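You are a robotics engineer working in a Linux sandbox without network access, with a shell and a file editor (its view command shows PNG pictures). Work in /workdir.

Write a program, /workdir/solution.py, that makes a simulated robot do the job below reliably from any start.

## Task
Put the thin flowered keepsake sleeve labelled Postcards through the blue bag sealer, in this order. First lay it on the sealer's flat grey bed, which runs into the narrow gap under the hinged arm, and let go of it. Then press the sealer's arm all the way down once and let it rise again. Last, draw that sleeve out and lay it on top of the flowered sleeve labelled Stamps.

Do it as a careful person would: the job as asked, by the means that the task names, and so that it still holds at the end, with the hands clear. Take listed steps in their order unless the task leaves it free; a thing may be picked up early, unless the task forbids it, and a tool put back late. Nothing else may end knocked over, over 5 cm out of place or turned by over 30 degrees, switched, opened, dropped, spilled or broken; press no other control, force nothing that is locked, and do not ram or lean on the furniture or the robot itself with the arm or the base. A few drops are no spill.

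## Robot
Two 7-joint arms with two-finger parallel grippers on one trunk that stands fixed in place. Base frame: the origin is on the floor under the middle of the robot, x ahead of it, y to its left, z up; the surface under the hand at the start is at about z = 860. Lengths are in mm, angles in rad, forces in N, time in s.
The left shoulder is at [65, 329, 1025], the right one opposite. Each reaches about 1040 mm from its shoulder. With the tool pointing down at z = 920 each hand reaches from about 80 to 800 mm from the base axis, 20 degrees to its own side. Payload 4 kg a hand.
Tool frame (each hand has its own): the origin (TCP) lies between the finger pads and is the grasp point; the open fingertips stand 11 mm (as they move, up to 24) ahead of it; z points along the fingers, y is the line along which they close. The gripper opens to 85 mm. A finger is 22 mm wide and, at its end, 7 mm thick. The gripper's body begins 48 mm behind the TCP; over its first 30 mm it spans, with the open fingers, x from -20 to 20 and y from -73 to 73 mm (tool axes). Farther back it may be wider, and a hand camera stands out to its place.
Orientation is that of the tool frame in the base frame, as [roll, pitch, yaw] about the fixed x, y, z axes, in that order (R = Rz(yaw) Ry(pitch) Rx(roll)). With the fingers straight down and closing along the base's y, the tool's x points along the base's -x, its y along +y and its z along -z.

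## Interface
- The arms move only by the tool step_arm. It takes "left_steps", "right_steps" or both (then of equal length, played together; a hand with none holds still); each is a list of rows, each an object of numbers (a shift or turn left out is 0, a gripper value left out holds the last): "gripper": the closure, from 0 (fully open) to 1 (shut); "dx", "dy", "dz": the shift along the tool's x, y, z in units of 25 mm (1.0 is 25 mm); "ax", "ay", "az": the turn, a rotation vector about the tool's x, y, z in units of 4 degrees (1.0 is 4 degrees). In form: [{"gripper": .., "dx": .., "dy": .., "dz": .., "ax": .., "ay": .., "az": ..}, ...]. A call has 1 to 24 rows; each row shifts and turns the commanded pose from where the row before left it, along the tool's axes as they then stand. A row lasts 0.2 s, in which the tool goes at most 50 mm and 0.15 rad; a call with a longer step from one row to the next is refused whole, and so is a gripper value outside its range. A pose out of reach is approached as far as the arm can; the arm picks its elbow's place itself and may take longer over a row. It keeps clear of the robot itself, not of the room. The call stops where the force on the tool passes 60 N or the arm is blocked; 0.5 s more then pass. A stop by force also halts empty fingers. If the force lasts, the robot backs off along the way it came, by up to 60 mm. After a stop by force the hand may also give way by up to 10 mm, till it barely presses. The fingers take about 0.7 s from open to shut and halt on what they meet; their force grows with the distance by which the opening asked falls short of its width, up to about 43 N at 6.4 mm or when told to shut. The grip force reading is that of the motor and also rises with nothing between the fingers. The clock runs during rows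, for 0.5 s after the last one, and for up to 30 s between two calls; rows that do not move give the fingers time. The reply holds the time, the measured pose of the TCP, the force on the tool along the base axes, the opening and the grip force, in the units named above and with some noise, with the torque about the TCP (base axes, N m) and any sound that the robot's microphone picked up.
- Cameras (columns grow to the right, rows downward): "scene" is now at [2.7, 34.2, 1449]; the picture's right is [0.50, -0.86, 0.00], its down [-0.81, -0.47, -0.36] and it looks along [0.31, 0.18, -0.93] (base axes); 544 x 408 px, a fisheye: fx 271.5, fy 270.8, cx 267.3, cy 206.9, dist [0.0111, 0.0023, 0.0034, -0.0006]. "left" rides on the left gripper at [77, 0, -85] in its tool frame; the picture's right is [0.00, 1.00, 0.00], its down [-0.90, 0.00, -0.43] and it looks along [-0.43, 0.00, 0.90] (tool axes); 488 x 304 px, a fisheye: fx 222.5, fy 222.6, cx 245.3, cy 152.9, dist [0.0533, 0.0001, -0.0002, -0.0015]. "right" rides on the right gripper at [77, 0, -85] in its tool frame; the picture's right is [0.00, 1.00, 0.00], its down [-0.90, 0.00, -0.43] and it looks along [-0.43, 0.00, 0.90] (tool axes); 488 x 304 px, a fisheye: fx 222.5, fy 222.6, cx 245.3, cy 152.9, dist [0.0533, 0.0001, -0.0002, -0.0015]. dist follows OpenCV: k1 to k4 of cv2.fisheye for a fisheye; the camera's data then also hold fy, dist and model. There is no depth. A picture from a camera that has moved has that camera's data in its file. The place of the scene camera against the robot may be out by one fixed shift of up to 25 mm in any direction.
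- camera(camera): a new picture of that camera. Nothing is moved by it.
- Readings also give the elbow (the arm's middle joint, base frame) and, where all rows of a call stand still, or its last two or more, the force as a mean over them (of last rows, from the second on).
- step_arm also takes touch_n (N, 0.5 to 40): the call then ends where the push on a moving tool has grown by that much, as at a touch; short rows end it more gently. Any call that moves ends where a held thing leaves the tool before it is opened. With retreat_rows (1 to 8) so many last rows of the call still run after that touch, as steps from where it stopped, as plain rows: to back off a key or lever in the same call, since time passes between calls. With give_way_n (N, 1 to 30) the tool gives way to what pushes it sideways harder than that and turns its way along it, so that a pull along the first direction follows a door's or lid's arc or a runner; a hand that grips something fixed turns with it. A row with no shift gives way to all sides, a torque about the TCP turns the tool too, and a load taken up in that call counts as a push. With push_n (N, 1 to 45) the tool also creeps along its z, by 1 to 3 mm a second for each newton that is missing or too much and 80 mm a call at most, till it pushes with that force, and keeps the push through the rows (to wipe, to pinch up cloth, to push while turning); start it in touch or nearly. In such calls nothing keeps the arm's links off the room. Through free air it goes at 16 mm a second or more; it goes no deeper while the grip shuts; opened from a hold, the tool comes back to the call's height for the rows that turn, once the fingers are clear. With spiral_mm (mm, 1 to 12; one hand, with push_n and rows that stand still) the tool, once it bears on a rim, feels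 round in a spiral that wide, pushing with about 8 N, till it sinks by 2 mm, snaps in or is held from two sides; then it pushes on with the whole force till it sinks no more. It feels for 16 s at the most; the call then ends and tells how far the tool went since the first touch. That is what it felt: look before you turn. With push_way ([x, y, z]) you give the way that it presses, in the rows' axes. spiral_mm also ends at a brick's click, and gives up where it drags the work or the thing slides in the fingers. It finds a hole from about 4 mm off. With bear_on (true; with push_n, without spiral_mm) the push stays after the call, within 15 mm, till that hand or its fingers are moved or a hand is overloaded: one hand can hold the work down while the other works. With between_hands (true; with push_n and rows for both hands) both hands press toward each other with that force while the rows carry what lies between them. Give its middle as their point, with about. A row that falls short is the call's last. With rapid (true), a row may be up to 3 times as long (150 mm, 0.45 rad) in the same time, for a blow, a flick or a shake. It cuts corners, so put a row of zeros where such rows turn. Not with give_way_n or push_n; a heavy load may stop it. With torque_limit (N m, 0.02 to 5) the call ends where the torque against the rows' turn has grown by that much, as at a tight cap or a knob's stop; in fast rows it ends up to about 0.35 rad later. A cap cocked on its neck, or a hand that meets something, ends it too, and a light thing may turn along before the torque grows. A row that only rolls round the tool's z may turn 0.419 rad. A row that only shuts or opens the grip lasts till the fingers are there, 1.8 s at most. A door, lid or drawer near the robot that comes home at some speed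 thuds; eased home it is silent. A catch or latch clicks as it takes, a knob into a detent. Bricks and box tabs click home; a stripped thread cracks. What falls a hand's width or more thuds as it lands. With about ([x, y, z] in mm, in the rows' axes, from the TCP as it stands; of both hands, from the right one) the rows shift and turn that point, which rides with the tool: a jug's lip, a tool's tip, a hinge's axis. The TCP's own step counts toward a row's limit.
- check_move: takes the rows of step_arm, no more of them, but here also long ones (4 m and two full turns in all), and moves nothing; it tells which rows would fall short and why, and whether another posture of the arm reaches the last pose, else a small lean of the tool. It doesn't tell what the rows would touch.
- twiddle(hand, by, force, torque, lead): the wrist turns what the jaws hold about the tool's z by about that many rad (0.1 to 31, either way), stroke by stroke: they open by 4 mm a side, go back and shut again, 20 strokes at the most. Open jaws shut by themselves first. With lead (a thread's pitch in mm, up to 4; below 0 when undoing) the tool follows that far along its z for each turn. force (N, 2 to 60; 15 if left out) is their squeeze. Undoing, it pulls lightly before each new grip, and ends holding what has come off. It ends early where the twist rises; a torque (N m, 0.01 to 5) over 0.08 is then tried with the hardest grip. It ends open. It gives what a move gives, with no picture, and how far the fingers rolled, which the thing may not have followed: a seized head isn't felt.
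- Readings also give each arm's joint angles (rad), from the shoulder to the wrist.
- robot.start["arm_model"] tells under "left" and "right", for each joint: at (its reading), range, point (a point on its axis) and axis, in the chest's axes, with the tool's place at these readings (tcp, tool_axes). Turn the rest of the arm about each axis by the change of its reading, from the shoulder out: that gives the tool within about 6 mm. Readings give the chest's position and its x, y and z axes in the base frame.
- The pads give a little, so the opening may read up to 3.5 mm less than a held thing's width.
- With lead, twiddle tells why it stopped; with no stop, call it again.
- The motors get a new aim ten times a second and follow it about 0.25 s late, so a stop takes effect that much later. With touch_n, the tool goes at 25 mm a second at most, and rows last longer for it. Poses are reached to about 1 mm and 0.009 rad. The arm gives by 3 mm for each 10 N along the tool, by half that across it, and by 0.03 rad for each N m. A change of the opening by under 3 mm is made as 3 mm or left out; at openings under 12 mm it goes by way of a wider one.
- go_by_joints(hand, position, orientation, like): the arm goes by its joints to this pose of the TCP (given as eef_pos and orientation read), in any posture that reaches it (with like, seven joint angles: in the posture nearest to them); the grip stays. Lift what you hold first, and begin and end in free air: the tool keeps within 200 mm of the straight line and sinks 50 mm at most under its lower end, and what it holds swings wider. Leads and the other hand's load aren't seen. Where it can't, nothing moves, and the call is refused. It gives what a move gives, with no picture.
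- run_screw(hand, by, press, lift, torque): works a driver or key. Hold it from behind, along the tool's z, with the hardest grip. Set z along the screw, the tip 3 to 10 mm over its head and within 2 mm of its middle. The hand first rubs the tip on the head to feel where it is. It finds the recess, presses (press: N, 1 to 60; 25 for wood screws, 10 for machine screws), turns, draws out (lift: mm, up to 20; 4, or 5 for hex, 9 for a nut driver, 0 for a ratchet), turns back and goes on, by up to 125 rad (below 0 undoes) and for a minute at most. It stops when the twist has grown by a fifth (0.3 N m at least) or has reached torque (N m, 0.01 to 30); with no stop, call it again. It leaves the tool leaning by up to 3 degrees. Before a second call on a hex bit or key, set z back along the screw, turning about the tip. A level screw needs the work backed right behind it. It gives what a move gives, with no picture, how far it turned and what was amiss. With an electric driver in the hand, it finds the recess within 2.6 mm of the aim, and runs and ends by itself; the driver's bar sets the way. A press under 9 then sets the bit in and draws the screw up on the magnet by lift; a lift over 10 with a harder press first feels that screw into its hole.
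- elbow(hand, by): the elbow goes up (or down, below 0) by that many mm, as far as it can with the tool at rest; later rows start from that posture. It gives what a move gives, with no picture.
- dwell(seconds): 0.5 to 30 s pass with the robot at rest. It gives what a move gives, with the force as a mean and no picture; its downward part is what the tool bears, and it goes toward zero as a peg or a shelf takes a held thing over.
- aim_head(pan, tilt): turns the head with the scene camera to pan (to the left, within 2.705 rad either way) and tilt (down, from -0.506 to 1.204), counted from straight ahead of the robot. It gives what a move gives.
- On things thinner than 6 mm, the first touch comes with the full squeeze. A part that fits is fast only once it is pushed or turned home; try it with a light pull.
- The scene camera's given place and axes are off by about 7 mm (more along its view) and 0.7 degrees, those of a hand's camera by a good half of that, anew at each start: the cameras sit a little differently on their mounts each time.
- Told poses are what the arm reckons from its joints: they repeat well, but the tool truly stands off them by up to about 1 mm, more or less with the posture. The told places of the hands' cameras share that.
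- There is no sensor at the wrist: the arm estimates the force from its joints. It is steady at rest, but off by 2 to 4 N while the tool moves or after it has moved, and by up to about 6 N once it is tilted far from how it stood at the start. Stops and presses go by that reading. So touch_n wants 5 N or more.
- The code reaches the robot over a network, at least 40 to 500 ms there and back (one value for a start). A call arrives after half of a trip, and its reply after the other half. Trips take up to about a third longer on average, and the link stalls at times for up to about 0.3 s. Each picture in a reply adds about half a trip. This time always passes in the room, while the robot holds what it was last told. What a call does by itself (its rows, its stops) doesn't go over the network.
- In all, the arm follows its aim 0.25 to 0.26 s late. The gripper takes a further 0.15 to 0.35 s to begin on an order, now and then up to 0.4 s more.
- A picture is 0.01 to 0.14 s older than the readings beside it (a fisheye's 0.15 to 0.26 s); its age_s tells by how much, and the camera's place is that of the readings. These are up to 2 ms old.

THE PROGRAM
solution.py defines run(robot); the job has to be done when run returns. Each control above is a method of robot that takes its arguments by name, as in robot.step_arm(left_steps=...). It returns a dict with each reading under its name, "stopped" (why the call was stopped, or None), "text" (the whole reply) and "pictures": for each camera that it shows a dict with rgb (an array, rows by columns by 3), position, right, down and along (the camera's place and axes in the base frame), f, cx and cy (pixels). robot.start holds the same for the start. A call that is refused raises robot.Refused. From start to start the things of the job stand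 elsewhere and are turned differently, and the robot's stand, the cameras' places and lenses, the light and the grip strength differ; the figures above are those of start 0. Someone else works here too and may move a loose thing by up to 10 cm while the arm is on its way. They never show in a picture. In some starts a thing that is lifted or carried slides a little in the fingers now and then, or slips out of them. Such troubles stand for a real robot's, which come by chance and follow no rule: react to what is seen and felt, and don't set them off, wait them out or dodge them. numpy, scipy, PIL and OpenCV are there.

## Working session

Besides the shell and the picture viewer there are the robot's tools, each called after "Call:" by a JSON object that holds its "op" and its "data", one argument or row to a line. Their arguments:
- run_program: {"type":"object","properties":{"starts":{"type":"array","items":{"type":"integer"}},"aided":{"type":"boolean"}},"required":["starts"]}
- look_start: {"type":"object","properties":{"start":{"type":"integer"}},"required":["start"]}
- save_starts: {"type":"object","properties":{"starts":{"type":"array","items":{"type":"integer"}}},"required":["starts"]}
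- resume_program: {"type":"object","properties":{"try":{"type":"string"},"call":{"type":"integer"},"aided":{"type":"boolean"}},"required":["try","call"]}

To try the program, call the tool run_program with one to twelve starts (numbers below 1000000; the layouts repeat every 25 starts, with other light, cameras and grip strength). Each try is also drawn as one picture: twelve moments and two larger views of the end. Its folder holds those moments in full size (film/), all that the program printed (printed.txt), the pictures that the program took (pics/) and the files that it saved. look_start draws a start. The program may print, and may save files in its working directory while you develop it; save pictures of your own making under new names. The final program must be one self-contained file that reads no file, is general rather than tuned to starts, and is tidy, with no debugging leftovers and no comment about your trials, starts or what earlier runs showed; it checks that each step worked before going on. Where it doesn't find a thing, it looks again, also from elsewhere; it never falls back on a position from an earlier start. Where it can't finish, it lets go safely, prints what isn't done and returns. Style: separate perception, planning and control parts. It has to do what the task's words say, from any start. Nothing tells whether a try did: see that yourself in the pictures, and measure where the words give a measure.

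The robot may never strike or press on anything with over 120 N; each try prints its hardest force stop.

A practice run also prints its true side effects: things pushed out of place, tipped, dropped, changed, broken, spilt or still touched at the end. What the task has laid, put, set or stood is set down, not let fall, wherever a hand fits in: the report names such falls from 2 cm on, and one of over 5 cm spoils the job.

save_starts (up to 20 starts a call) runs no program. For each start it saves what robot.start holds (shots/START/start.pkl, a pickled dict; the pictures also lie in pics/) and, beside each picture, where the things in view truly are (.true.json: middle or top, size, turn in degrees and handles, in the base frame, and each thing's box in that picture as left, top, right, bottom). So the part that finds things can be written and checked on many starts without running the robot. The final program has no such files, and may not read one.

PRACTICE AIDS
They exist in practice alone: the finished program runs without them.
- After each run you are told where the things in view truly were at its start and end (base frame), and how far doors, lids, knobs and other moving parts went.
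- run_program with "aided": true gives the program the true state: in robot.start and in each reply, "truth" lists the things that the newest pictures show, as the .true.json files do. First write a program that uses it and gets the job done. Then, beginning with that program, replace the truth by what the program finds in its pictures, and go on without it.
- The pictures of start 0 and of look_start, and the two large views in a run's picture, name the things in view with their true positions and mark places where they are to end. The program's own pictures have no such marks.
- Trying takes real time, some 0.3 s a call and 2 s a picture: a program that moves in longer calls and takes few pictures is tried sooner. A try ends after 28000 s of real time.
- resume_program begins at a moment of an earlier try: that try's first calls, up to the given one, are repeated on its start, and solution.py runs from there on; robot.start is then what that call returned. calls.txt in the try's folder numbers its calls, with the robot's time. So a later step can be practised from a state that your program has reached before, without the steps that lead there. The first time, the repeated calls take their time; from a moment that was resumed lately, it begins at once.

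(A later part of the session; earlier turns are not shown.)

```bash
cd /workdir && ls && wc -l src/*.py && cat src/a_head.py && cat src/c_geometry.py
```

```text
base.py
build.sh
e1.py
keep
kin.py
last.sh
lib.py
mk.py
mk2.py
mont.py
pics
reach.py
runs
shots
sol.py
solution.py
src
start0
summ.py
t_fit.py
t_lay.py
t_plan.py
tp.py
v
x1.py
x2.py
x3.py
x4.py
x5.py
x6.py
xb.sh
   51 src/a_head.py
  100 src/c_geometry.py
  179 src/d_perception.py
   78 src/e1_arm.py
  335 src/e2_plan.py
   89 src/f_control.py
   70 src/prints.py
  902 total
"""Seal the Postcards sleeve in the bag sealer and lay it on the Stamps sleeve.

The sleeve is too thin to pick off a flat top. A shut fingertip therefore slides
it until it overhangs an edge, and a nearly level hand pinches it by its faces.

Parts: known shapes, geometry, perception, planning, control, and the job.
Lengths are in mm, forces in N and angles in rad, in the base frame.
"""
from dataclasses import dataclass, replace

import cv2
import numpy as np
from scipy.spatial.transform import Rotation

DEG = np.pi / 180
UP = np.array([0.0, 0.0, 1.0])

# ---------------------------------------------------------------------------
# Known shapes
# ---------------------------------------------------------------------------

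DESK_Z = 860.0
BED_Z = DESK_Z + 50.0

# Sleeve frame: origin in its middle, x toward the open end.
POSTCARDS, STAMPS, SEALER = "Postcards", "Stamps", "sealer"
SLEEVE_HALF = np.array([95.0, 65.0])
SLEEVE_THICK = 3.0

# Sealer frame: origin on the sealing strip, level with the middle of the bed,
# x from the bed toward the arm. Boxes are (x0, x1, y0, y1, height over the desk).
BED = (-200, -45, -125, 125, 50)
BODY = (-45, 45, -175, 145, 50)
LEGS = ((-200, -45, 105, 128, 50), (-200, -45, -128, -105, 50))
DIAL = (-65, -45, -165, -135, 38)
HINGE = (-28, 28, -178, -135, 88)
ARM = ((-18, 18, -135, -60, 118), (-18, 18, -60, 30, 143), (-24, 24, 30, 150, 182))
PIVOT = np.array([-155.0, DESK_Z + 75.0])  # y and z
HANDLE = np.array([263.0, 20.0])  # top of the handle from the pivot, with the arm down
ARM_SWING = 16 * DEG

# Gripper, along the tool's z from the TCP.
TIP = 24.0
FINGER_HALF_WIDTH, FINGER_THICK = 11.0, 7.0
FULL_OPENING = 85.0

# What is printed on the sleeves, in cells of about 4 mm; the label is on the left.
INKS = {
    ".": (189, 176, 145), "r": (152, 86, 74), "b": (101, 110, 128), "o": (182, 146, 82),
    ":": (150, 134, 109), "#": (112, 96, 80), "=": (168, 168, 162),
}


# ---------------------------------------------------------------------------
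# Geometry
# ---------------------------------------------------------------------------

def wrap(angle):
    return (angle + np.pi) % (2 * np.pi) - np.pi


def unit(angle):
    return np.stack([np.cos(angle), np.sin(angle)], -1)


def turned(points, angle):
    """Plane points turned about the origin; both arguments broadcast."""
    points = np.asarray(points, float)
    x, y, cos, sin = points[..., 0], points[..., 1], np.cos(angle), np.sin(angle)
    return np.stack([cos * x - sin * y, sin * x + cos * y], -1)


def at_height(xy, z):
    xy = np.asarray(xy, float)
    return np.concatenate([xy, np.broadcast_to(z, xy.shape[:-1])[..., None]], -1)


def grid(xs, ys):
    return np.stack(np.meshgrid(xs, ys, indexing="ij"), -1).astype(float)


def length(vectors):
    return np.linalg.norm(vectors, axis=-1)


def outside(points, box):
    """Signed distance of plane points from a rectangle (x0, x1, y0, y1, ...)."""
    beyond = np.maximum(np.array(box[0:4:2]) - points, points - np.array(box[1:4:2]))
    return length(np.maximum(beyond, 0)) + np.minimum(beyond.max(-1), 0)


SLEEVE_BOX = (-SLEEVE_HALF[0], SLEEVE_HALF[0], -SLEEVE_HALF[1], SLEEVE_HALF[1])
SLEEVE_POINTS = grid(np.linspace(-1, 1, 11), np.linspace(-1, 1, 8)).reshape(-1, 2) * SLEEVE_HALF


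@dataclass(frozen=True)
class Flat:
    """Place of a flat thing: middle of its top face, heading, and that face's normal."""
    xy: np.ndarray
    yaw: float
    z: float = DESK_Z
    normal: tuple = (0.0, 0.0, 1.0)

    @property
    def tilt(self):
        return np.arccos(min(self.normal[2], 1.0))

    @property
    def axes(self):
        along = at_height(unit(self.yaw), -unit(self.yaw) @ self.normal[:2] / self.normal[2])
        along /= length(along)
        return np.column_stack([along, np.cross(self.normal, along), self.normal])

    def to_base(self, points):
        return turned(points, self.yaw) + self.xy

    def to_local(self, points):
        return turned(points - self.xy, -self.yaw)

    def height_at(self, point):
        return self.z - (point - self.xy) @ self.normal[:2] / self.normal[2]

    def near(self, other, distance, angle):
        return length(self.xy - other.xy) < distance and abs(wrap(self.yaw - other.yaw)) < angle


def tool_axes(heading, tilt, side=1):
    """Tool pointing along a heading and down by tilt, its fingers one above the other.

    side is 1 with the hand camera left of the heading and -1 with it on the right.
    """
    heading, tilt = np.broadcast_arrays(heading, tilt)
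    z = at_height(unit(heading) * np.cos(tilt)[..., None], -np.sin(tilt))
    x = at_height(side * unit(heading + np.pi / 2), 0.0)
    return np.stack([x, np.cross(z, x), z], -1)


def pointing_down(yaw=0.0):
    """Tool straight down; at yaw 0 the hand camera is on the robot's side."""
    return tool_axes(yaw + np.pi / 2, np.pi / 2)


def interpolate(poses, step, turn):
    """Poses (position, axes) after the first, along a polyline, in bounded steps."""
    result = []
    for (p0, r0), (p1, r1) in zip(poses, poses[1:]):
        twist = Rotation.from_matrix(r0.T @ r1).as_rotvec()
        count = int(np.ceil(max(length(p1 - p0) / step, length(twist) / turn, 1)))
        shares = np.arange(1, count + 1)[:, None] / count
        result += zip(p0 + shares * (p1 - p0), r0 @ Rotation.from_rotvec(shares * twist).as_matrix())
    return result
```

```bash
cd /workdir && cat src/d_perception.py && cut -c1-150 src/prints.py | head -30 && cat src/e1_arm.py
```

```text
# ---------------------------------------------------------------------------
# Perception
# ---------------------------------------------------------------------------

CELL = 4.0


def colour_features(rgb):
    """Log brightness, redness and yellowness: light and colour cast only add constants."""
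    mix = np.array([[0.1, 0.3, 0.1], [1.2, -1.2, 0.0], [0.0, 1.0, -1.0]], np.float32)
    return np.log(np.asarray(rgb, np.float32) + 4) @ mix.T


def blur(image, cells):
    return cv2.GaussianBlur(np.asarray(image, np.float32), (0, 0), cells)


class View:
    """A fisheye picture that can be read at points of the base frame."""

    def __init__(self, picture, shift=0.0):
        self.picture = picture
        self.position = np.asarray(picture["position"], float) + shift
        self.axes = np.column_stack([picture["right"], picture["down"], picture["along"]])
        self.rgb = blur(picture["rgb"], 0.7)

    def pixels(self, points):
        picture = self.picture
        local = (points - self.position) @ self.axes
        radius = length(local[..., :2]) + 1e-9
        angle = np.arctan2(radius, local[..., 2])
        bent = angle * np.polyval([*picture["dist"][::-1], 1.0], np.minimum(angle, 1.4) ** 2)
        scale = (bent / radius)[..., None] * [picture["f"], picture["fy"]]
        return (local[..., :2] * scale + [picture["cx"], picture["cy"]]).astype(np.float32)

    def colours(self, points):
        """Colours at a grid of points; black where the picture doesn't reach."""
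        return cv2.remap(self.rgb, self.pixels(points), None, cv2.INTER_LINEAR)

    def on_plane(self, point, z):
        """Where the line of sight through a point meets a level plane."""
        sight = point - self.position
        return (self.position + sight * (z - self.position[2]) / sight[2])[:2]


class Pattern:
    """The look of a flat face, which can be searched for and fitted in views."""

    WINDOW = 3.0  # cells over which looks are compared

    def __init__(self, points, rgb):
        self.points = at_height(points, 0.0)
        self.rgb = np.asarray(rgb, np.float32)
        self.reach = length(points).max()

    def find(self, view, heights, centre, radius, tries=2):
        """Best fit (place, score) with its middle near centre, at about one of the heights."""
        guesses = sorted((guess for z in heights for guess in self._guesses(view, z, centre, radius, tries)),
                         key=lambda guess: -guess[0])
        return max((self.fit(view, place) for _, place in guesses[:tries + 1]), key=lambda fit: fit[1])

    def _guesses(self, view, z, centre, radius, count):
        """Peaks of the colour correlation over shifts and turns in a level plane."""
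        cell = self.reach / 18
        span = np.arange(-20, 21) * cell
        steps = np.arange(-int(radius / cell) - 20, int(radius / cell) + 21) * cell
        places = grid(steps, steps) + centre
        rgb = view.colours(at_height(places, z))
        image = self._detail(colour_features(rgb)[..., 1:], rgb.max(-1) > 12, 0.6, 12 / cell)
        image = np.tanh(image / 0.15)
        model = colour_features(self.rgb)[..., 1:]
        model = np.tanh(self._detail(model, np.ones(model.shape[:2], bool), 0.6 * cell / CELL, 12 / CELL) / 0.15)
        first, last = self.points[0, 0, :2], self.points[-1, -1, :2]
        yaws = np.arange(0, 360, 7.5) * DEG
        scores = []
        for yaw in yaws:
            cells = (turned(grid(span, span), -yaw) - first) / (last - first) * (np.array(model.shape[:2]) - 1)
            kernel = cv2.remap(model, cells[..., ::-1].astype(np.float32), None, cv2.INTER_LINEAR)
            scores.append(cv2.matchTemplate(image, kernel, cv2.TM_CCORR) / (kernel ** 2).sum())
        best, best_yaw, places = np.max(scores, 0), yaws[np.argmax(scores, 0)], places[20:-20, 20:-20]
        for _ in range(count):
            peak = np.unravel_index(best.argmax(), best.shape)
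            yield best[peak], Flat(places[peak], best_yaw[peak], z)
            best = np.where(length(places - places[peak]) < 30, -1.0, best)

    @staticmethod
    def _detail(features, seen, fine, coarse):
        """Band-passed features; what wasn't seen counts for nothing."""
        weight = seen.astype(np.float32)

        def mean(cells):
            return blur(features * weight[..., None], cells) / (blur(weight, cells)[..., None] + 1e-4)
        return (mean(fine) - mean(coarse)) * weight[..., None]

    def _compare(self, view, middle, axes, fine):
        """Details of picture and model, and their local gain and correlation."""
        rgb = view.colours(self.points @ axes.T + middle)
        seen = rgb.max(-1) > 12
        image = self._detail(colour_features(rgb), seen, fine, self.WINDOW + fine)
        model = self._detail(colour_features(self.rgb), seen, fine, self.WINDOW + fine)
        both, of_image, of_model = (blur((a * b).sum(-1), self.WINDOW)
                                    for a, b in ((image, model), (image, image), (model, model)))
        return image, model, both / (of_model + 1e-5), both / np.sqrt(of_image * of_model + 1e-8)

    def fit(self, view, guess, level=False):
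        """Refine a place in all six freedoms, or in its plane alone.

        Returns the place and a score, the share of the face that was recognised.
        Hidden parts correlate badly and so drop out of the fit.
        """
        middle, axes = at_height(guess.xy, guess.z), guess.axes
        for index, fine in enumerate([2.0] * 6 + [1.2] * 8 + [0.7] * 8):
            image, model, gain, match = self._compare(view, middle, axes, fine)
            error = image - np.clip(gain, 0.4, 1.6)[..., None] * model
            weight = np.clip(match, 0.02, 1) ** 4 / (1 + (error ** 2).sum(-1) / 0.08 ** 2)
            sight = self.points - (view.position - middle) @ axes
            slope = np.stack(np.gradient(image, CELL, axis=(0, 1)), -1)
            freedoms = [0, 1, 5] if level or index < 3 else [0, 1, 2, 3, 4, 5]
            columns = []
            for shift, twist in np.eye(6).reshape(6, 2, 3)[freedoms]:
                motion = shift + np.cross(twist / self.reach, self.points)
                apparent = motion[..., :2] - motion[..., 2:] * sight[..., :2] / sight[..., 2:]
                columns.append((slope * apparent[:, :, None]).sum(-1).ravel())
            jacobian = np.column_stack(columns)
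            weighted = jacobian.T * np.repeat(weight.ravel(), 3)
            change = np.zeros(6)
            change[freedoms] = -np.linalg.solve(weighted @ jacobian + 1e-5 * np.eye(len(freedoms)),
                                                weighted @ error.ravel())
            change *= min(1.3, 8 / (np.abs(change).max() + 1e-9))
            middle = middle + axes @ change[:3]
            axes = axes @ Rotation.from_rotvec(change[3:] / self.reach).as_matrix()
        _, _, gain, match = self._compare(view, middle, axes, 0.7)
        whole = self._detail(colour_features(self.rgb), np.ones(match.shape, bool), 0.7, self.WINDOW + 0.7)
        contrast = (whole ** 2).sum(-1)
        score = contrast[(match > 0.8) & (gain > 0.3)].sum() / contrast.sum()
        return Flat(middle[:2], np.arctan2(axes[1, 0], axes[0, 0]), middle[2], tuple(axes[:, 2])), score


def sleeve_pattern(label):
    rgb = np.array([[INKS[mark] for mark in row] for row in PRINTS[label].split()])[::-1].swapaxes(0, 1)
    xs, ys = (((np.arange(count) + 0.5) / count * 2 - 1) * half for count, half in zip(rgb.shape, SLEEVE_HALF))
    return Pattern(grid(xs, ys), rgb)


def sealer_pattern():
    """The sealer's level top with the wood beside it, about the sealer's origin."""
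    points = grid(np.arange(-222, 30, CELL), np.arange(-154, 166, CELL))
    wood, blue, grey = (135, 100, 68), (71, 83, 98), (111, 107, 103)
    rgb = np.full(points.shape[:2] + (3,), wood, float)
    for box, colour in ((BED, grey), (BODY, blue), ((-6, 6, -125, 135), (107, 82, 57))):
        share = np.clip(0.5 - outside(points, box) / CELL, 0, 1)[..., None]
        rgb += share * (colour - rgb)
    return Pattern(points, rgb)


def find_desk_edge(view, centre, hidden):
    """The desk's front edge near centre, as a frame whose x points into the desk, or None.

    It is the line along which wood colour most steadily sets in; hidden lists
    sleeves that may lie across it.
    """
    xs, ys = np.arange(-170, 170, 1.0), np.arange(-260, 261, 8.0)
    best = (0.0, None)
    for yaw in np.arange(-12, 12.1, 0.5) * DEG:
        frame = Flat(centre, yaw)
        points = frame.to_base(grid(xs, ys))
        rgb = view.colours(at_height(points, DESK_Z))
        warmth = rgb[..., 0] * 1.0 - rgb[..., 2] * 0.5
        usable = rgb.max(-1) > 12
        for sleeve in hidden:
            usable &= outside(sleeve.to_local(points), SLEEVE_BOX) > 8
        usable = usable[4:] & usable[:-4]
        rise = np.where(usable, np.clip((warmth[4:] - warmth[:-4]) / np.percentile(warmth, 75), -0.5, 0.5), 0)
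        strength = rise.sum(1) / np.maximum(usable.sum(1), 25)
        if strength.max() > best[0]:
            best = (strength.max(), Flat(frame.to_base([xs[strength.argmax() + 2], 0.0]), yaw))
    return best[1] if best[0] > 0.15 else None
PRINTS = {
    POSTCARDS: """
        ================================================
        =.....................................==========
        =..............................:r:::..==========
        =.............::.............:rrrrrr:.==========
        =...........:rrr:::..........rrrrrrrrr==========
        =.:###.....rrrrrrrr:.bb......rrrrrrorr==========
        =..:::.....rrrrrrrrrr:bbb....rrrrroorr==========
        =...##.....rrrrrrrrrrr:bb...:rrrrrrrrr==========
        =..::......rrrrrroorr::bb::..::rrrrrrr==========
        =..::......rrrrrroorr#bbb......:rrrrrr==========
        =..::.......:rrrrrr:::bb........rrrrrr==========
        =..:#......:::#:##:bbbb........:rrrrrr==========
        =..#::...::::...:bbbbbbb......rrrrrrr:==========
        =..:::::::....bbbbbb:bbb.....:rrr#rrrr==========
        =.:##::.....bbbbbbb:obbb::::..rrroorrr==========
        =####:::::::bbbbbbb::bbb:.....rrrorrrr==========
        =####:::::::bbbo:bbbbbbbb.....rrrrrrrr==========
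        =::##:##::::bbb:bbbbbbb::.....::rrrrrr==========
        =.::#::::#::bbbbbbb:bbbb#:......:::rrr==========
        =..::......::bbbbb:rr:bbb:........:rrr==========
        =..:#:.......:#bb:rrrr#bbbb........rrr==========
        =..::.........rrbbrror:bbbbb.......:rr==========
        =.:::..:.......:rrrrrrro:bb.......b:rr==========
        =.:##:..:........::rr::o:bb.....:bbbb:==========
        =..::.......bb...bbbbbbbbbbb....bbbbbb==========
        =.:::.....bbbbb.bbbbbbbbbbb.....bb::bb==========
        =..::.....bb:bb..bbbo:bbb.......bb:bbb==========
        =.........bb:bb..bbb::bbb.......bbbbb.==========


# ---------------------------------------------------------------------------
# Planning
# ---------------------------------------------------------------------------

TRAVEL_Z = 1110.0  # at this height the hand passes over all that stands on the desk
PINCH_TILT = 6 * DEG
INSET = 13.0  # how far inside the sleeve's edge the TCP pinches it

# Places of the sleeve's middle in the sealer's frame. Seated, its open end lies across the
# strip; it keeps away from the hinge, where the arm would meet it before being down.
TURNING = np.array([-128.0, 0.0])
SEATED = np.array([-72.0, 30.0])
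DRAWN_X = -145.0


class ArmModel:
    """Closed-form postures of an arm, and how much room they leave."""

    UPPER_ARM, FOREARM, HAND = 420.8, 314.3, 309.5
    LIMITS = np.array([3.05, 2.19, 3.05, 2.53, 3.05, 2.04, 3.05])
    SWIVELS = np.arange(-75, 76, 7.5)[:, None] * DEG
    MAST = np.array([-62.0, 0.0])

    def __init__(self, side):
        self.side, self.sign = side, 1 if side == "left" else -1
        self.shoulder = np.array([60.0, 330.0 * self.sign, 1025.0])

    def upright(self, xy):
        """Tool straight down over a point, turned so that the last joint has room both ways."""
        x, y = xy - self.shoulder[:2]
        return pointing_down(np.arctan2(y, x) + self.sign * 45 * DEG)

    def _links(self, pose):
        """Elbows and wrists, one for each swivel, and the room that each leaves in mm."""
        position, tool = pose[0][..., None, :], pose[1][..., None, :, 2]
        wrist = position - self.HAND * tool
        span = length(wrist - self.shoulder)[..., None]
        ahead = (wrist - self.shoulder) / span
        above = UP - ahead * ahead[..., 2:]
        above /= length(above)[..., None]
        cosine = np.clip((self.UPPER_ARM ** 2 + span ** 2 - self.FOREARM ** 2) / (2 * self.UPPER_ARM * span), -1, 1)
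        out = above * np.cos(self.SWIVELS) + self.sign * np.cross(above, ahead) * np.sin(self.SWIVELS)
        elbow = self.shoulder + self.UPPER_ARM * (ahead * cosine + out * np.sqrt(1 - cosine ** 2))
        bend = np.arccos(np.clip(((wrist - elbow) * tool).sum(-1) / self.FOREARM, -1, 1))
        rooms = [(self.LIMITS[5] - bend) * 200, span[..., 0] - 245, 730 - span[..., 0], elbow[..., 2] - 1000,
                 wrist[..., 0] - self.MAST[0] + 5]
        for share in np.linspace(0, 1, 7):
            palm = wrist + share * (self.HAND - 60) * tool
            for point in (self.shoulder + share * (elbow - self.shoulder), elbow + share * (wrist - elbow), palm):
                rooms.append(length(point[..., :2] - self.MAST) - 80)
            rooms += [length(palm[..., :2] - self.shoulder[:2] * [1, sign]) - 95 for sign in (1, -1)]
        return elbow, wrist, np.min(np.broadcast_arrays(*rooms), 0)

    def room(self, pose):
        """Room of the best posture; poses may come as arrays."""
        return self._links(pose)[2].max(-1)

    def postures(self, pose, now):
        """Joint angles that reach a pose, best first: roomy, and near the present ones."""
        elbows, wrist, rooms = self._links(pose)
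        upper, fore = (elbows - self.shoulder) / self.UPPER_ARM, (wrist - elbows) / self.FOREARM
        hinge = np.cross(upper, fore)
        hinge /= length(hinge)[:, None]
        upper_axes, fore_axes = (np.stack([np.cross(hinge, link), hinge, link], -1) for link in (upper, fore))
        joints = np.column_stack([
            Rotation.from_matrix(upper_axes).as_euler("ZYZ"),
            np.arccos(np.clip((upper * fore).sum(-1), -1, 1)),
            Rotation.from_matrix(fore_axes.swapaxes(1, 2) @ (pose[1] * [-1, -1, 1])).as_euler("ZYZ"),
        ]) * [-self.sign, 1, self.sign, 1, self.sign, 1, self.sign]
        mirrored = joints * [1, -1, 1, 1, 1, 1, 1] + [np.pi, 0, np.pi, 0, 0, 0, 0]
        joints, rooms = wrap(np.vstack([joints, mirrored])), np.tile(rooms, 2)
        rooms = np.minimum(rooms, (self.LIMITS - np.abs(joints)).min(1) * 200)
        return joints[np.argsort(8 * np.abs(joints - now).sum(1) - np.minimum(rooms, 80))]


LEFT, RIGHT = ArmModel("left"), ArmModel("right")
```

```bash
cd /workdir && cat src/e2_plan.py
```

```text
def hand_spheres(poses, opening=0.0):
    """Centres and radii of spheres that cover the hand behind its fingertips, at each pose."""
    paired = [(0, 17 + opening / 2, -20, 13), (0, 43 + 0.15 * opening, -62, 19), (55, 30, -150, 22)]
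    single = [(0, 0, -100, 40), (0, 0, -140, 42), (0, 0, -180, 45), (0, 0, -230, 48), (0, 0, -310, 60),
              (77, 0, -85, 25), (50, 0, -100, 20)]
    spheres = np.array(single + paired + [(x, -y, z, radius) for x, y, z, radius in paired])
    return np.array([position + spheres[:, :3] @ axes.T for position, axes in poses]), spheres[:, 3]


def over_box(frame, box, points):
    """Distance of points from a box that stands on the desk."""
    beside, above = outside(frame.to_local(points[..., :2]), box), points[..., 2] - DESK_Z - box[4]
    return np.hypot(np.maximum(beside, 0), np.maximum(above, 0)) + np.minimum(np.maximum(beside, above), 0)


def ranked(candidates, count=6):
    """The best few of (score, plan) pairs, without their scores."""
    return [plan for _, plan in sorted(candidates, key=lambda candidate: -candidate[0])[:count]]


@dataclass
class Scene:
    """Where things are; edge is the desk's front edge, with x pointing into the desk."""
    edge: Flat
    sealer: Flat
    stamps: Flat
    sleeve: Flat

    @property
    def on_bed(self):
        return self.sleeve.z > (DESK_Z + BED_Z) / 2

    def bed_place(self, xy, yaw):
        return Flat(self.sealer.to_base(xy), yaw, BED_Z + SLEEVE_THICK)

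    def depth(self, points):
        """How far points lie inside the top that bears the sleeve."""
        if self.on_bed:
            return -outside(self.sealer.to_local(points), (BED[0], BODY[1], BED[2], BED[3]))
        return self.edge.to_local(points)[..., 0]

    def headroom(self, centres, radii=0.0):
        """Least distance of spheres from the sealer."""
        return min((over_box(self.sealer, box, centres) - radii).min() for box in (BED, BODY, DIAL, HINGE, *ARM))

    def from_robot(self, points):
        return np.minimum(*(length(points - arm.shoulder[:2]) - 48 for arm in (LEFT, RIGHT)))

    def sliding_room(self, middles, yaw):
        """Distance of the flat sleeve, with its middle at each of these, from what would stop it."""
        points = middles[..., None, :] + turned(SLEEVE_POINTS, yaw)
        local = self.sealer.to_local(points)
        if self.on_bed:
            return outside(local, HINGE).min(-1)
        rooms = [outside(local, box) for box in (BODY, DIAL, *LEGS)]
        return np.min(rooms + [outside(self.stamps.to_local(points), SLEEVE_BOX), self.from_robot(points)], 0).min(-1)


def raised(pose, z=TRAVEL_Z):
    return at_height(pose[0][:2], max(z, pose[0][2])), pose[1]


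def plan_look(xy):
    """A pose from which the left hand's camera has a free view of what lies at xy."""
    axes = LEFT.upright(xy)
    return at_height(xy, TRAVEL_Z) - 20 * axes[:, 0], axes


def plan_park(arm):
    xy = np.array([330.0, 430.0 if arm is LEFT else -540.0])
    return at_height(xy, TRAVEL_Z + 40), arm.upright(xy)


def plan_route(scene, goal):
    """Points for the sleeve's middle to pass on its way to goal: straight, or round one corner."""
    start, yaw = scene.sleeve.xy, scene.sleeve.yaw
    offsets = np.arange(-8, 9) * 25.0
    corners = np.vstack([(start + goal) / 2, scene.edge.to_base(
        grid(offsets, offsets).reshape(-1, 2) + [scene.edge.to_local(goal)[0], scene.edge.to_local(start)[1]])])
    corners = corners[scene.depth(corners) >= min(scene.depth(start), scene.depth(goal)) - 1]
    shares = np.linspace(0, 1, 13)[1:, None, None]
    passed = np.concatenate([start + shares * (corners - start), corners + shares * (goal - corners)])
    scrape = np.maximum(6 - scene.sliding_room(passed, yaw), 0).mean(0)
    return np.array([start, corners[np.argmin(length(corners - start) + length(goal - corners) + 100 * scrape)], goal])


def plan_slide(scene, route):
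    """Paths for a shut fingertip that presses on the sleeve and draws it along a route."""
    candidates = []
    axes = LEFT.upright(route.mean(0))
    for spot in SLEEVE_POINTS[outside(SLEEVE_POINTS, SLEEVE_BOX) < -12]:
        tips = route + turned(spot, scene.sleeve.yaw)
        path = [(at_height(tip, scene.sleeve.height_at(tips[0]) + TIP), axes) for tip in tips]
        room = min(scene.depth(tips).min() - FINGER_HALF_WIDTH,
                   scene.headroom(*hand_spheres(path[:1] + interpolate(path, 30, 1))))
        if room > 3:
            candidates.append((min(room, 25) - 0.03 * length(spot), path))
    return ranked(candidates, 2)


def leaning_tips(arm, contacts, z):
    """Poses that rest one corner of the shut fingertips on these points, leaning outward and back."""
    lean = np.array([-12, 16 * arm.sign]) * DEG
    upright = arm.upright(contacts.mean(0) + arm.HAND * lean)
    axes = Rotation.from_rotvec([-lean[1], lean[0], 0]).as_matrix() @ upright
    corner = axes @ (np.array([FINGER_HALF_WIDTH, FINGER_THICK, TIP]) * -np.sign(axes[2]))
    return [(at_height(contact, z) - corner, axes) for contact in contacts]


def plan_turn(scene, angle):
    """Paths for a fingertip of each hand that turn the sleeve about its middle, or None.

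    The farther apart the fingertips are, the less friction they need.
    """
    sleeve, candidates = scene.sleeve, []
    sweep = sleeve.yaw + np.linspace(0, angle, int(abs(angle) / (4 * DEG)) + 2)
    for way in unit(np.arange(0, 360, 4) * DEG):
        spot = way / np.abs(way / (SLEEVE_HALF - 11)).max()
        offsets = turned(spot, sweep)
        if offsets[:, 1].min() < 40 or min(scene.depth(sleeve.xy + arm.sign * offsets).min() for arm in (LEFT, RIGHT)) < 10:
            continue
        paths = [leaning_tips(arm, sleeve.xy + arm.sign * offsets, sleeve.z) for arm in (LEFT, RIGHT)]
        (left, radii), (right, _) = map(hand_spheres, paths)
        apart = (length(left[:, :, None] - right[:, None]) - radii[:, None] - radii).min()
        room = min(apart, scene.headroom(left, radii), scene.headroom(right, radii))
        if room > 10:
            candidates.append((length(spot) + min(room, 25), paths))
    return next(iter(ranked(candidates)), None)


def plan_press(sealer):
    """Poses of a shut fingertip that follow the handle's arc from the top to the bottom."""
    arc = PIVOT + turned(HANDLE, np.linspace(ARM_SWING, 0, 17))
    tips = sealer.to_base(np.column_stack([np.zeros(len(arc)), arc[:, 0]]))
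    return [(at_height(tip, z + TIP), LEFT.upright(tips[0])) for tip, z in zip(tips, arc[:, 1])]


@dataclass(frozen=True)
class Grasp:
    """The TCP's spot and the hand's heading in the sleeve's frame, and the hand camera's side."""
    spot: np.ndarray
    angle: float
    side: int

    @property
    def outline(self):
        """The sleeve's points: how far ahead of the TCP, and how far left of it."""
        return turned(SLEEVE_POINTS - self.spot, -self.angle)

    @property
    def rise(self):
        """Height of the TCP over a top at which the held sleeve just clears it."""
        return max(20.0, self.outline[:, 0].max() * np.sin(PINCH_TILT) + 4)

    @property
    def opening(self):
        return 2 * (self.rise + 8)

    def carried(self, poses):
        ahead, left = self.outline.T[..., None]
        return np.array([position + ahead * axes[:, 2] + left * self.side * axes[:, 0] for position, axes in poses])

    def approach(self, place):
        """Poses that bring the lower finger under the overhang of a sleeve at place."""
        heading = place.yaw + self.angle
        tcp = at_height(place.to_base(self.spot), place.z - SLEEVE_THICK + self.rise)
        back = tcp - 38 * at_height(unit(heading), 0.0)
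        return [(position, tool_axes(heading, tilt, self.side))
                for position, tilt in ((back + 90 * UP, 40 * DEG), (back, 25 * DEG), (tcp, PINCH_TILT))]


def standoff(angle):
    """How far outside an edge the TCP keeps when the hand meets it at this angle from square."""
    return TIP * np.abs(np.cos(angle)) + FINGER_HALF_WIDTH * np.abs(np.sin(angle)) + 6


def edge_stations(edge, z, span):
    """TCP points beside a front edge that the level left hand reaches, with headings and room."""
    angles, alongs = grid(np.arange(30, 81, 5) * DEG, span).reshape(-1, 2).T
    tcps, headings = edge.to_base(np.column_stack([-standoff(angles), alongs])), edge.yaw + angles
    rooms = np.min([LEFT.room((at_height(tcps, z + up) - back * at_height(unit(headings), 0.0), tool_axes(headings, tilt)))
                    for back, up, tilt in ((0, 25, PINCH_TILT), (0, 85, PINCH_TILT), (38, 115, 40 * DEG))], 0)
    return tcps[rooms > 5], headings[rooms > 5], rooms[rooms > 5]


def desk_stations(scene):
    return edge_stations(scene.edge, DESK_Z, np.arange(0, 260, 5.0) - scene.edge.xy[1])


def pull_back(scene, place):
    """How far a sleeve at place has to come out toward the robot before it can rise past the bed."""
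    local = scene.sealer.to_local(place.to_base(SLEEVE_POINTS))
    return max(np.where(np.abs(local[:, 1]) < BED[3] + 10, local[:, 0] - BED[0] + 8, 0).max(), 0)


def desk_grasps(scene, place, stations):
    """Scored grasps for a sleeve that lies at place and overhangs the desk's edge."""
    tcps, headings, rooms = stations
    spots, angles = place.to_local(tcps), headings - place.yaw

    def inside(hand_points):
        return -outside(spots + turned(np.array(hand_points)[:, None], angles), SLEEVE_BOX)
    hold = inside([(0, 0), (15, 0)]).min(0)
    fouls = inside([(-28, -20), (-28, 0), (-28, 20), (-55, -45), (-55, 45), (-55, 100)]).max(0)
    scores = 3 * np.minimum(hold, INSET) + np.minimum(rooms, 30) + np.minimum(-fouls, 5)
    return [(scores[i], Grasp(spots[i], angles[i], 1)) for i in np.flatnonzero((hold > 6) & (fouls < 0))]


def plan_desk_overhang(scene):
    """Where on the desk's edge the sleeve, turned as it is, is best pinched; or None."""
    stations, candidates = desk_stations(scene), []
    for depth, along in grid(np.arange(20, 60, 2.0), np.arange(100, 300, 10.0) - scene.edge.xy[1]).reshape(-1, 2):
        place = replace(scene.sleeve, xy=scene.edge.to_base([depth, along]))
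        pull = pull_back(scene, place)
        pulled = place.to_base(SLEEVE_POINTS) - pull * unit(scene.sealer.yaw)
        room = min(scene.sliding_room(place.xy, place.yaw), scene.from_robot(pulled).min())
        if room > 8 and pull < 35:
            best = max((score for score, _ in desk_grasps(scene, place, stations)), default=0)
            if best > 40:
                candidates.append((best + 2 * min(depth, 26) + min(room, 20) - 0.5 * pull, place))
    return next(iter(ranked(candidates)), None)


def plan_bed_places(scene, grasp):
    """Places where a held sleeve can be let go on the bed, the hand still beyond its front edge."""
    front = scene.bed_place([BED[0], 0.0], scene.sealer.yaw)
    candidates = []
    for tcp, heading, room in zip(*edge_stations(front, BED_Z, np.arange(-140, 60, 10.0))):
        yaw = heading - grasp.angle
        place = replace(front, xy=tcp - turned(grasp.spot, yaw), yaw=yaw)
        depth, aside = front.to_local(place.xy)
        if depth > 18 and abs(aside) < 70:
            askew = abs(wrap(yaw - front.yaw)) / DEG
            candidates.append((2 * min(depth, 34) + min(room, 35) - 0.1 * abs(aside) - 0.1 * askew, place))
    return ranked(candidates, 3)


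def plan_bed_carry(scene, grasp, place):
    """Poses from the pinch at the desk's edge to just over place on the bed."""
    start, end = grasp.approach(scene.sleeve)[-1], grasp.approach(place)[-1]
    clear = start[0] - pull_back(scene, scene.sleeve) * at_height(unit(scene.sealer.yaw), 0.0)
    return [(clear, start[1]), raised((clear, start[1]), end[0][2] + 14), raised(end, end[0][2] + 14)]


def square_grasp(scene, yaw):
    """The grasp at the middle of that side of the sleeve which faces the bed's left edge."""
    angle = np.round(wrap(scene.sealer.yaw - np.pi / 2 - yaw) / (np.pi / 2)) * np.pi / 2
    return Grasp(-unit(angle) * (SLEEVE_HALF - INSET), angle, -1)


def plan_bed_overhang(scene, yaw):
    """Where the sleeve overhangs the bed's left edge far enough for its square grasp."""
    grasp = square_grasp(scene, yaw)
    askew = wrap(yaw + grasp.angle - scene.sealer.yaw + np.pi / 2)
    offset = turned(grasp.spot, yaw - scene.sealer.yaw)
    return scene.bed_place([DRAWN_X, BED[3] + standoff(askew) - offset[1]], yaw)


@dataclass(frozen=True)
class Laying:
    """Poses that carry the sleeve to over its goal, and poses with openings that set it down."""
    carry: list
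    lower: list
    openings: list
    askew: float


def plan_lowering(grasp, goal, heading, tilt):
    """Poses and openings that set a held sleeve down at goal in the middle of a top.

    Its far edge lands first. The hand then tips up, opens, lowers the near edge
    on its lower finger and draws that finger out.
    """
    (near, _), (far, _) = grasp.outline.min(0), grasp.outline.max(0)
    ahead, depth, overlap = at_height(unit(heading), 0.0), far - near, TIP - near
    aside = turned([0, grasp.outline[:, 1].mean()], heading)
    far_edge = at_height(goal.xy - aside, goal.z) + (depth / 2 - 4) * ahead
    steep = tilt + 21 * DEG
    lowest = np.arcsin((FINGER_THICK * np.cos(steep) + 3 + overlap * np.sin(steep)) / depth)
    poses, openings = [], []
    for share in np.linspace(0, 1, 11):
        axes = tool_axes(heading, tilt + share * (steep - tilt), grasp.side)
        slope, opening = tilt + share * (lowest - tilt), SLEEVE_THICK + 42 * share ** 0.7
        near_edge = far_edge + depth * (np.sin(slope) * UP - np.cos(slope) * ahead)
        poses.append((near_edge - near * axes[:, 2] + opening / 2 * axes[:, 1] * np.sign(axes[2, 1]), axes))
        openings.append(opening)
    away = poses[-1][0] - (overlap * np.cos(steep) + 25) * ahead, tool_axes(heading, steep + 10 * DEG, grasp.side)
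    poses += interpolate([poses[-1], away], 4, 1)
    return poses, openings + openings[-1:] * (len(poses) - len(openings))


def plan_layings(scene, grasp, start):
    """Ways to take the sleeve from the pose start to the top of the Stamps sleeve, best first.

    What stands behind the sealer or beyond the Stamps sleeve is unknown, so the
    hand comes from the side of the bed or of the robot.
    """
    sealer, stamps, candidates = scene.sealer, scene.stamps, []
    for heading, tilt in grid(sealer.yaw + np.arange(-120, 11, 5) * DEG, np.array([24, 33, 42]) * DEG).reshape(-1, 2):
        lower, openings = plan_lowering(grasp, stamps, heading, tilt)
        centres, radii = hand_spheres([lower[0], lower[5], lower[10], lower[-1]], 30)
        room = scene.headroom(centres, radii)
        reach = min(LEFT.room(pose) for pose in (lower[0], lower[-1], raised(lower[0], 1000), raised(lower[-1])))
        behind = (sealer.to_local(centres[..., :2])[..., 0] + radii).max() - max(sealer.to_local(stamps.xy)[0] + 50, BODY[1])
        carry = plan_stamps_carry(scene, grasp, start, lower[0]) if min(room - 10, reach - 15, -behind) > 0 else None
        if carry:
            askew = abs(wrap(2 * (heading - grasp.angle - stamps.yaw))) / 2 / DEG
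            score = min(room, 25) + 0.5 * min(reach, 50) - askew - 0.6 * tilt / DEG - 0.2 * (carry[0][0][2] - BED_Z)
            candidates.append((score, Laying(carry, lower, openings, askew)))
    return ranked(candidates, 12)


def plan_stamps_carry(scene, grasp, start, end):
    """The lowest way from start to over end that keeps hand and sleeve off the sealer, or None."""
    heading = np.arctan2(start[1][1, 2], start[1][0, 2])
    first, last = scene.sealer.to_local(np.array([start[0][:2], end[0][:2]]))
    corner = scene.sealer.to_base([min(first[0], last[0]), last[1]])
    for z in BED_Z + np.array([70.0, 90.0, 115.0, 145.0]):
        lifted = at_height(start[0][:2], z), tool_axes(heading, 18 * DEG, grasp.side)
        carry = [lifted, (at_height(corner, z), end[1]), raised(end, z)]
        poses = interpolate(carry, 25, 0.2)
        if min(scene.headroom(*hand_spheres(poses)), scene.headroom(grasp.carried(poses))) > 12:
            return carry
    return None


def plan_drawn_yaw(scene):
    """How the sleeve should be turned on the bed, so that it can be laid square on the other."""
    def cost(yaw):
        grasp = square_grasp(scene, yaw)
        layings = plan_layings(scene, grasp, grasp.approach(plan_bed_overhang(scene, yaw))[-1])
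        return min((laying.askew for laying in layings[:3]), default=180) + 0.3 * abs(wrap(yaw - scene.sleeve.yaw)) / DEG
    return min(scene.sealer.yaw + np.arange(4) * np.pi / 2, key=cost)
```

```bash
cd /workdir && cat src/f_control.py && cat build.sh xb.sh last.sh
```

```text
# ---------------------------------------------------------------------------
# Control
# ---------------------------------------------------------------------------

class Trouble(Exception):
    """A step didn't have the effect that it should."""


class Arm:
    """One arm and its gripper; aim is the pose that was last commanded."""

    MOST_ROWS = 24

    def __init__(self, robot, side):
        self.robot, self.side = robot, side
        self.reply = robot.start
        self.aim = self.pose

    def read(self, name):
        return np.asarray(self.reply[f"{self.side}_{name}"], float)

    @property
    def pose(self):
        return self.read("eef_pos"), Rotation.from_euler("xyz", self.read("orientation")).as_matrix()

    def rows(self, poses):
        rows = []
        for (p0, r0), (p1, r1) in zip([self.aim] + poses, poses):
            values = np.r_[(p1 - p0) @ r0 / 25, Rotation.from_matrix(r0.T @ r1).as_rotvec() / (4 * DEG)]
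            rows.append(dict(zip(("dx", "dy", "dz", "ax", "ay", "az"), values.tolist())))
        return rows

    def settle(self, reply, poses, slack):
        """Take note of where a call along these poses has left the arm."""
        self.reply = reply
        position, axes = self.pose
        if reply["stopped"]:
            self.aim = position, min(poses, key=lambda pose: length(pose[0] - position))[1]
            return
        self.aim = poses[-1]
        if length(position - self.aim[0]) > slack or Rotation.from_matrix(axes.T @ self.aim[1]).magnitude() > 0.06:
            raise Trouble(f"the {self.side} arm fell short of its aim")

    def play(self, poses, openings=None, slack=8.0, **options):
        """Run one row for each pose; returns why it was stopped, or None."""
        for first in range(0, len(poses), self.MOST_ROWS):
            part = poses[first:first + self.MOST_ROWS]
            rows = self.rows(part)
            for row, opening in zip(rows, () if openings is None else openings[first:]):
                row["gripper"] = float(1 - opening / FULL_OPENING)
            self.settle(self.robot.step_arm(**{f"{self.side}_steps": rows}, **options), part, slack)
            if self.reply["stopped"]:
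                return self.reply["stopped"]
        return None

    def move(self, *poses, step=30.0, turn=0.12, **options):
        stopped = self.play(interpolate([self.aim, *poses], step, turn), **options)
        if stopped:
            raise Trouble(f"the {self.side} arm was {stopped}")

    def shifted(self, shift):
        return self.aim[0] + shift, self.aim[1]

    def feel(self, pose, force, step=2.0):
        """Go toward a pose until something is touched; returns whether it was."""
        return bool(self.play(interpolate([self.aim, pose], step, 0.05), touch_n=force))

    def grip(self, *openings):
        self.play([self.aim] * (len(openings) + 3), openings)

    def swing(self, pose, like):
        """Go through free air by the joints, into the posture nearest to like."""
        reply = self.robot.go_by_joints(hand=self.side, position=pose[0].tolist(), like=like.tolist(),
                                        orientation=Rotation.from_matrix(pose[1]).as_euler("xyz").tolist())
        self.settle(reply, [pose], 8.0)
        if reply["stopped"]:
            raise Trouble(f"the {self.side} arm was {reply['stopped']}")


def move_together(paths):
    """Play equally long lists of poses, one for each arm, in one call."""
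    robot = next(iter(paths)).robot
    reply = robot.step_arm(**{f"{arm.side}_steps": arm.rows(poses) for arm, poses in paths.items()})
    for arm, poses in paths.items():
        arm.settle(reply, poses, 8.0)
    if reply["stopped"]:
        raise Trouble(f"the arms were {reply['stopped']}")
cat src/a_head.py src/prints.py src/c_geometry.py src/d_perception.py src/e1_arm.py src/e2_plan.py src/f_control.py src/g_job.py > sol.py 2>/dev/null
true
cat src/a_head.py src/prints.py src/c_geometry.py src/d_perception.py src/e1_arm.py src/f_control.py x1.py $1 > solution.py
cat $(ls -d runs/* | tail -1)/printed.txt | cut -c1-${1:-210}
```

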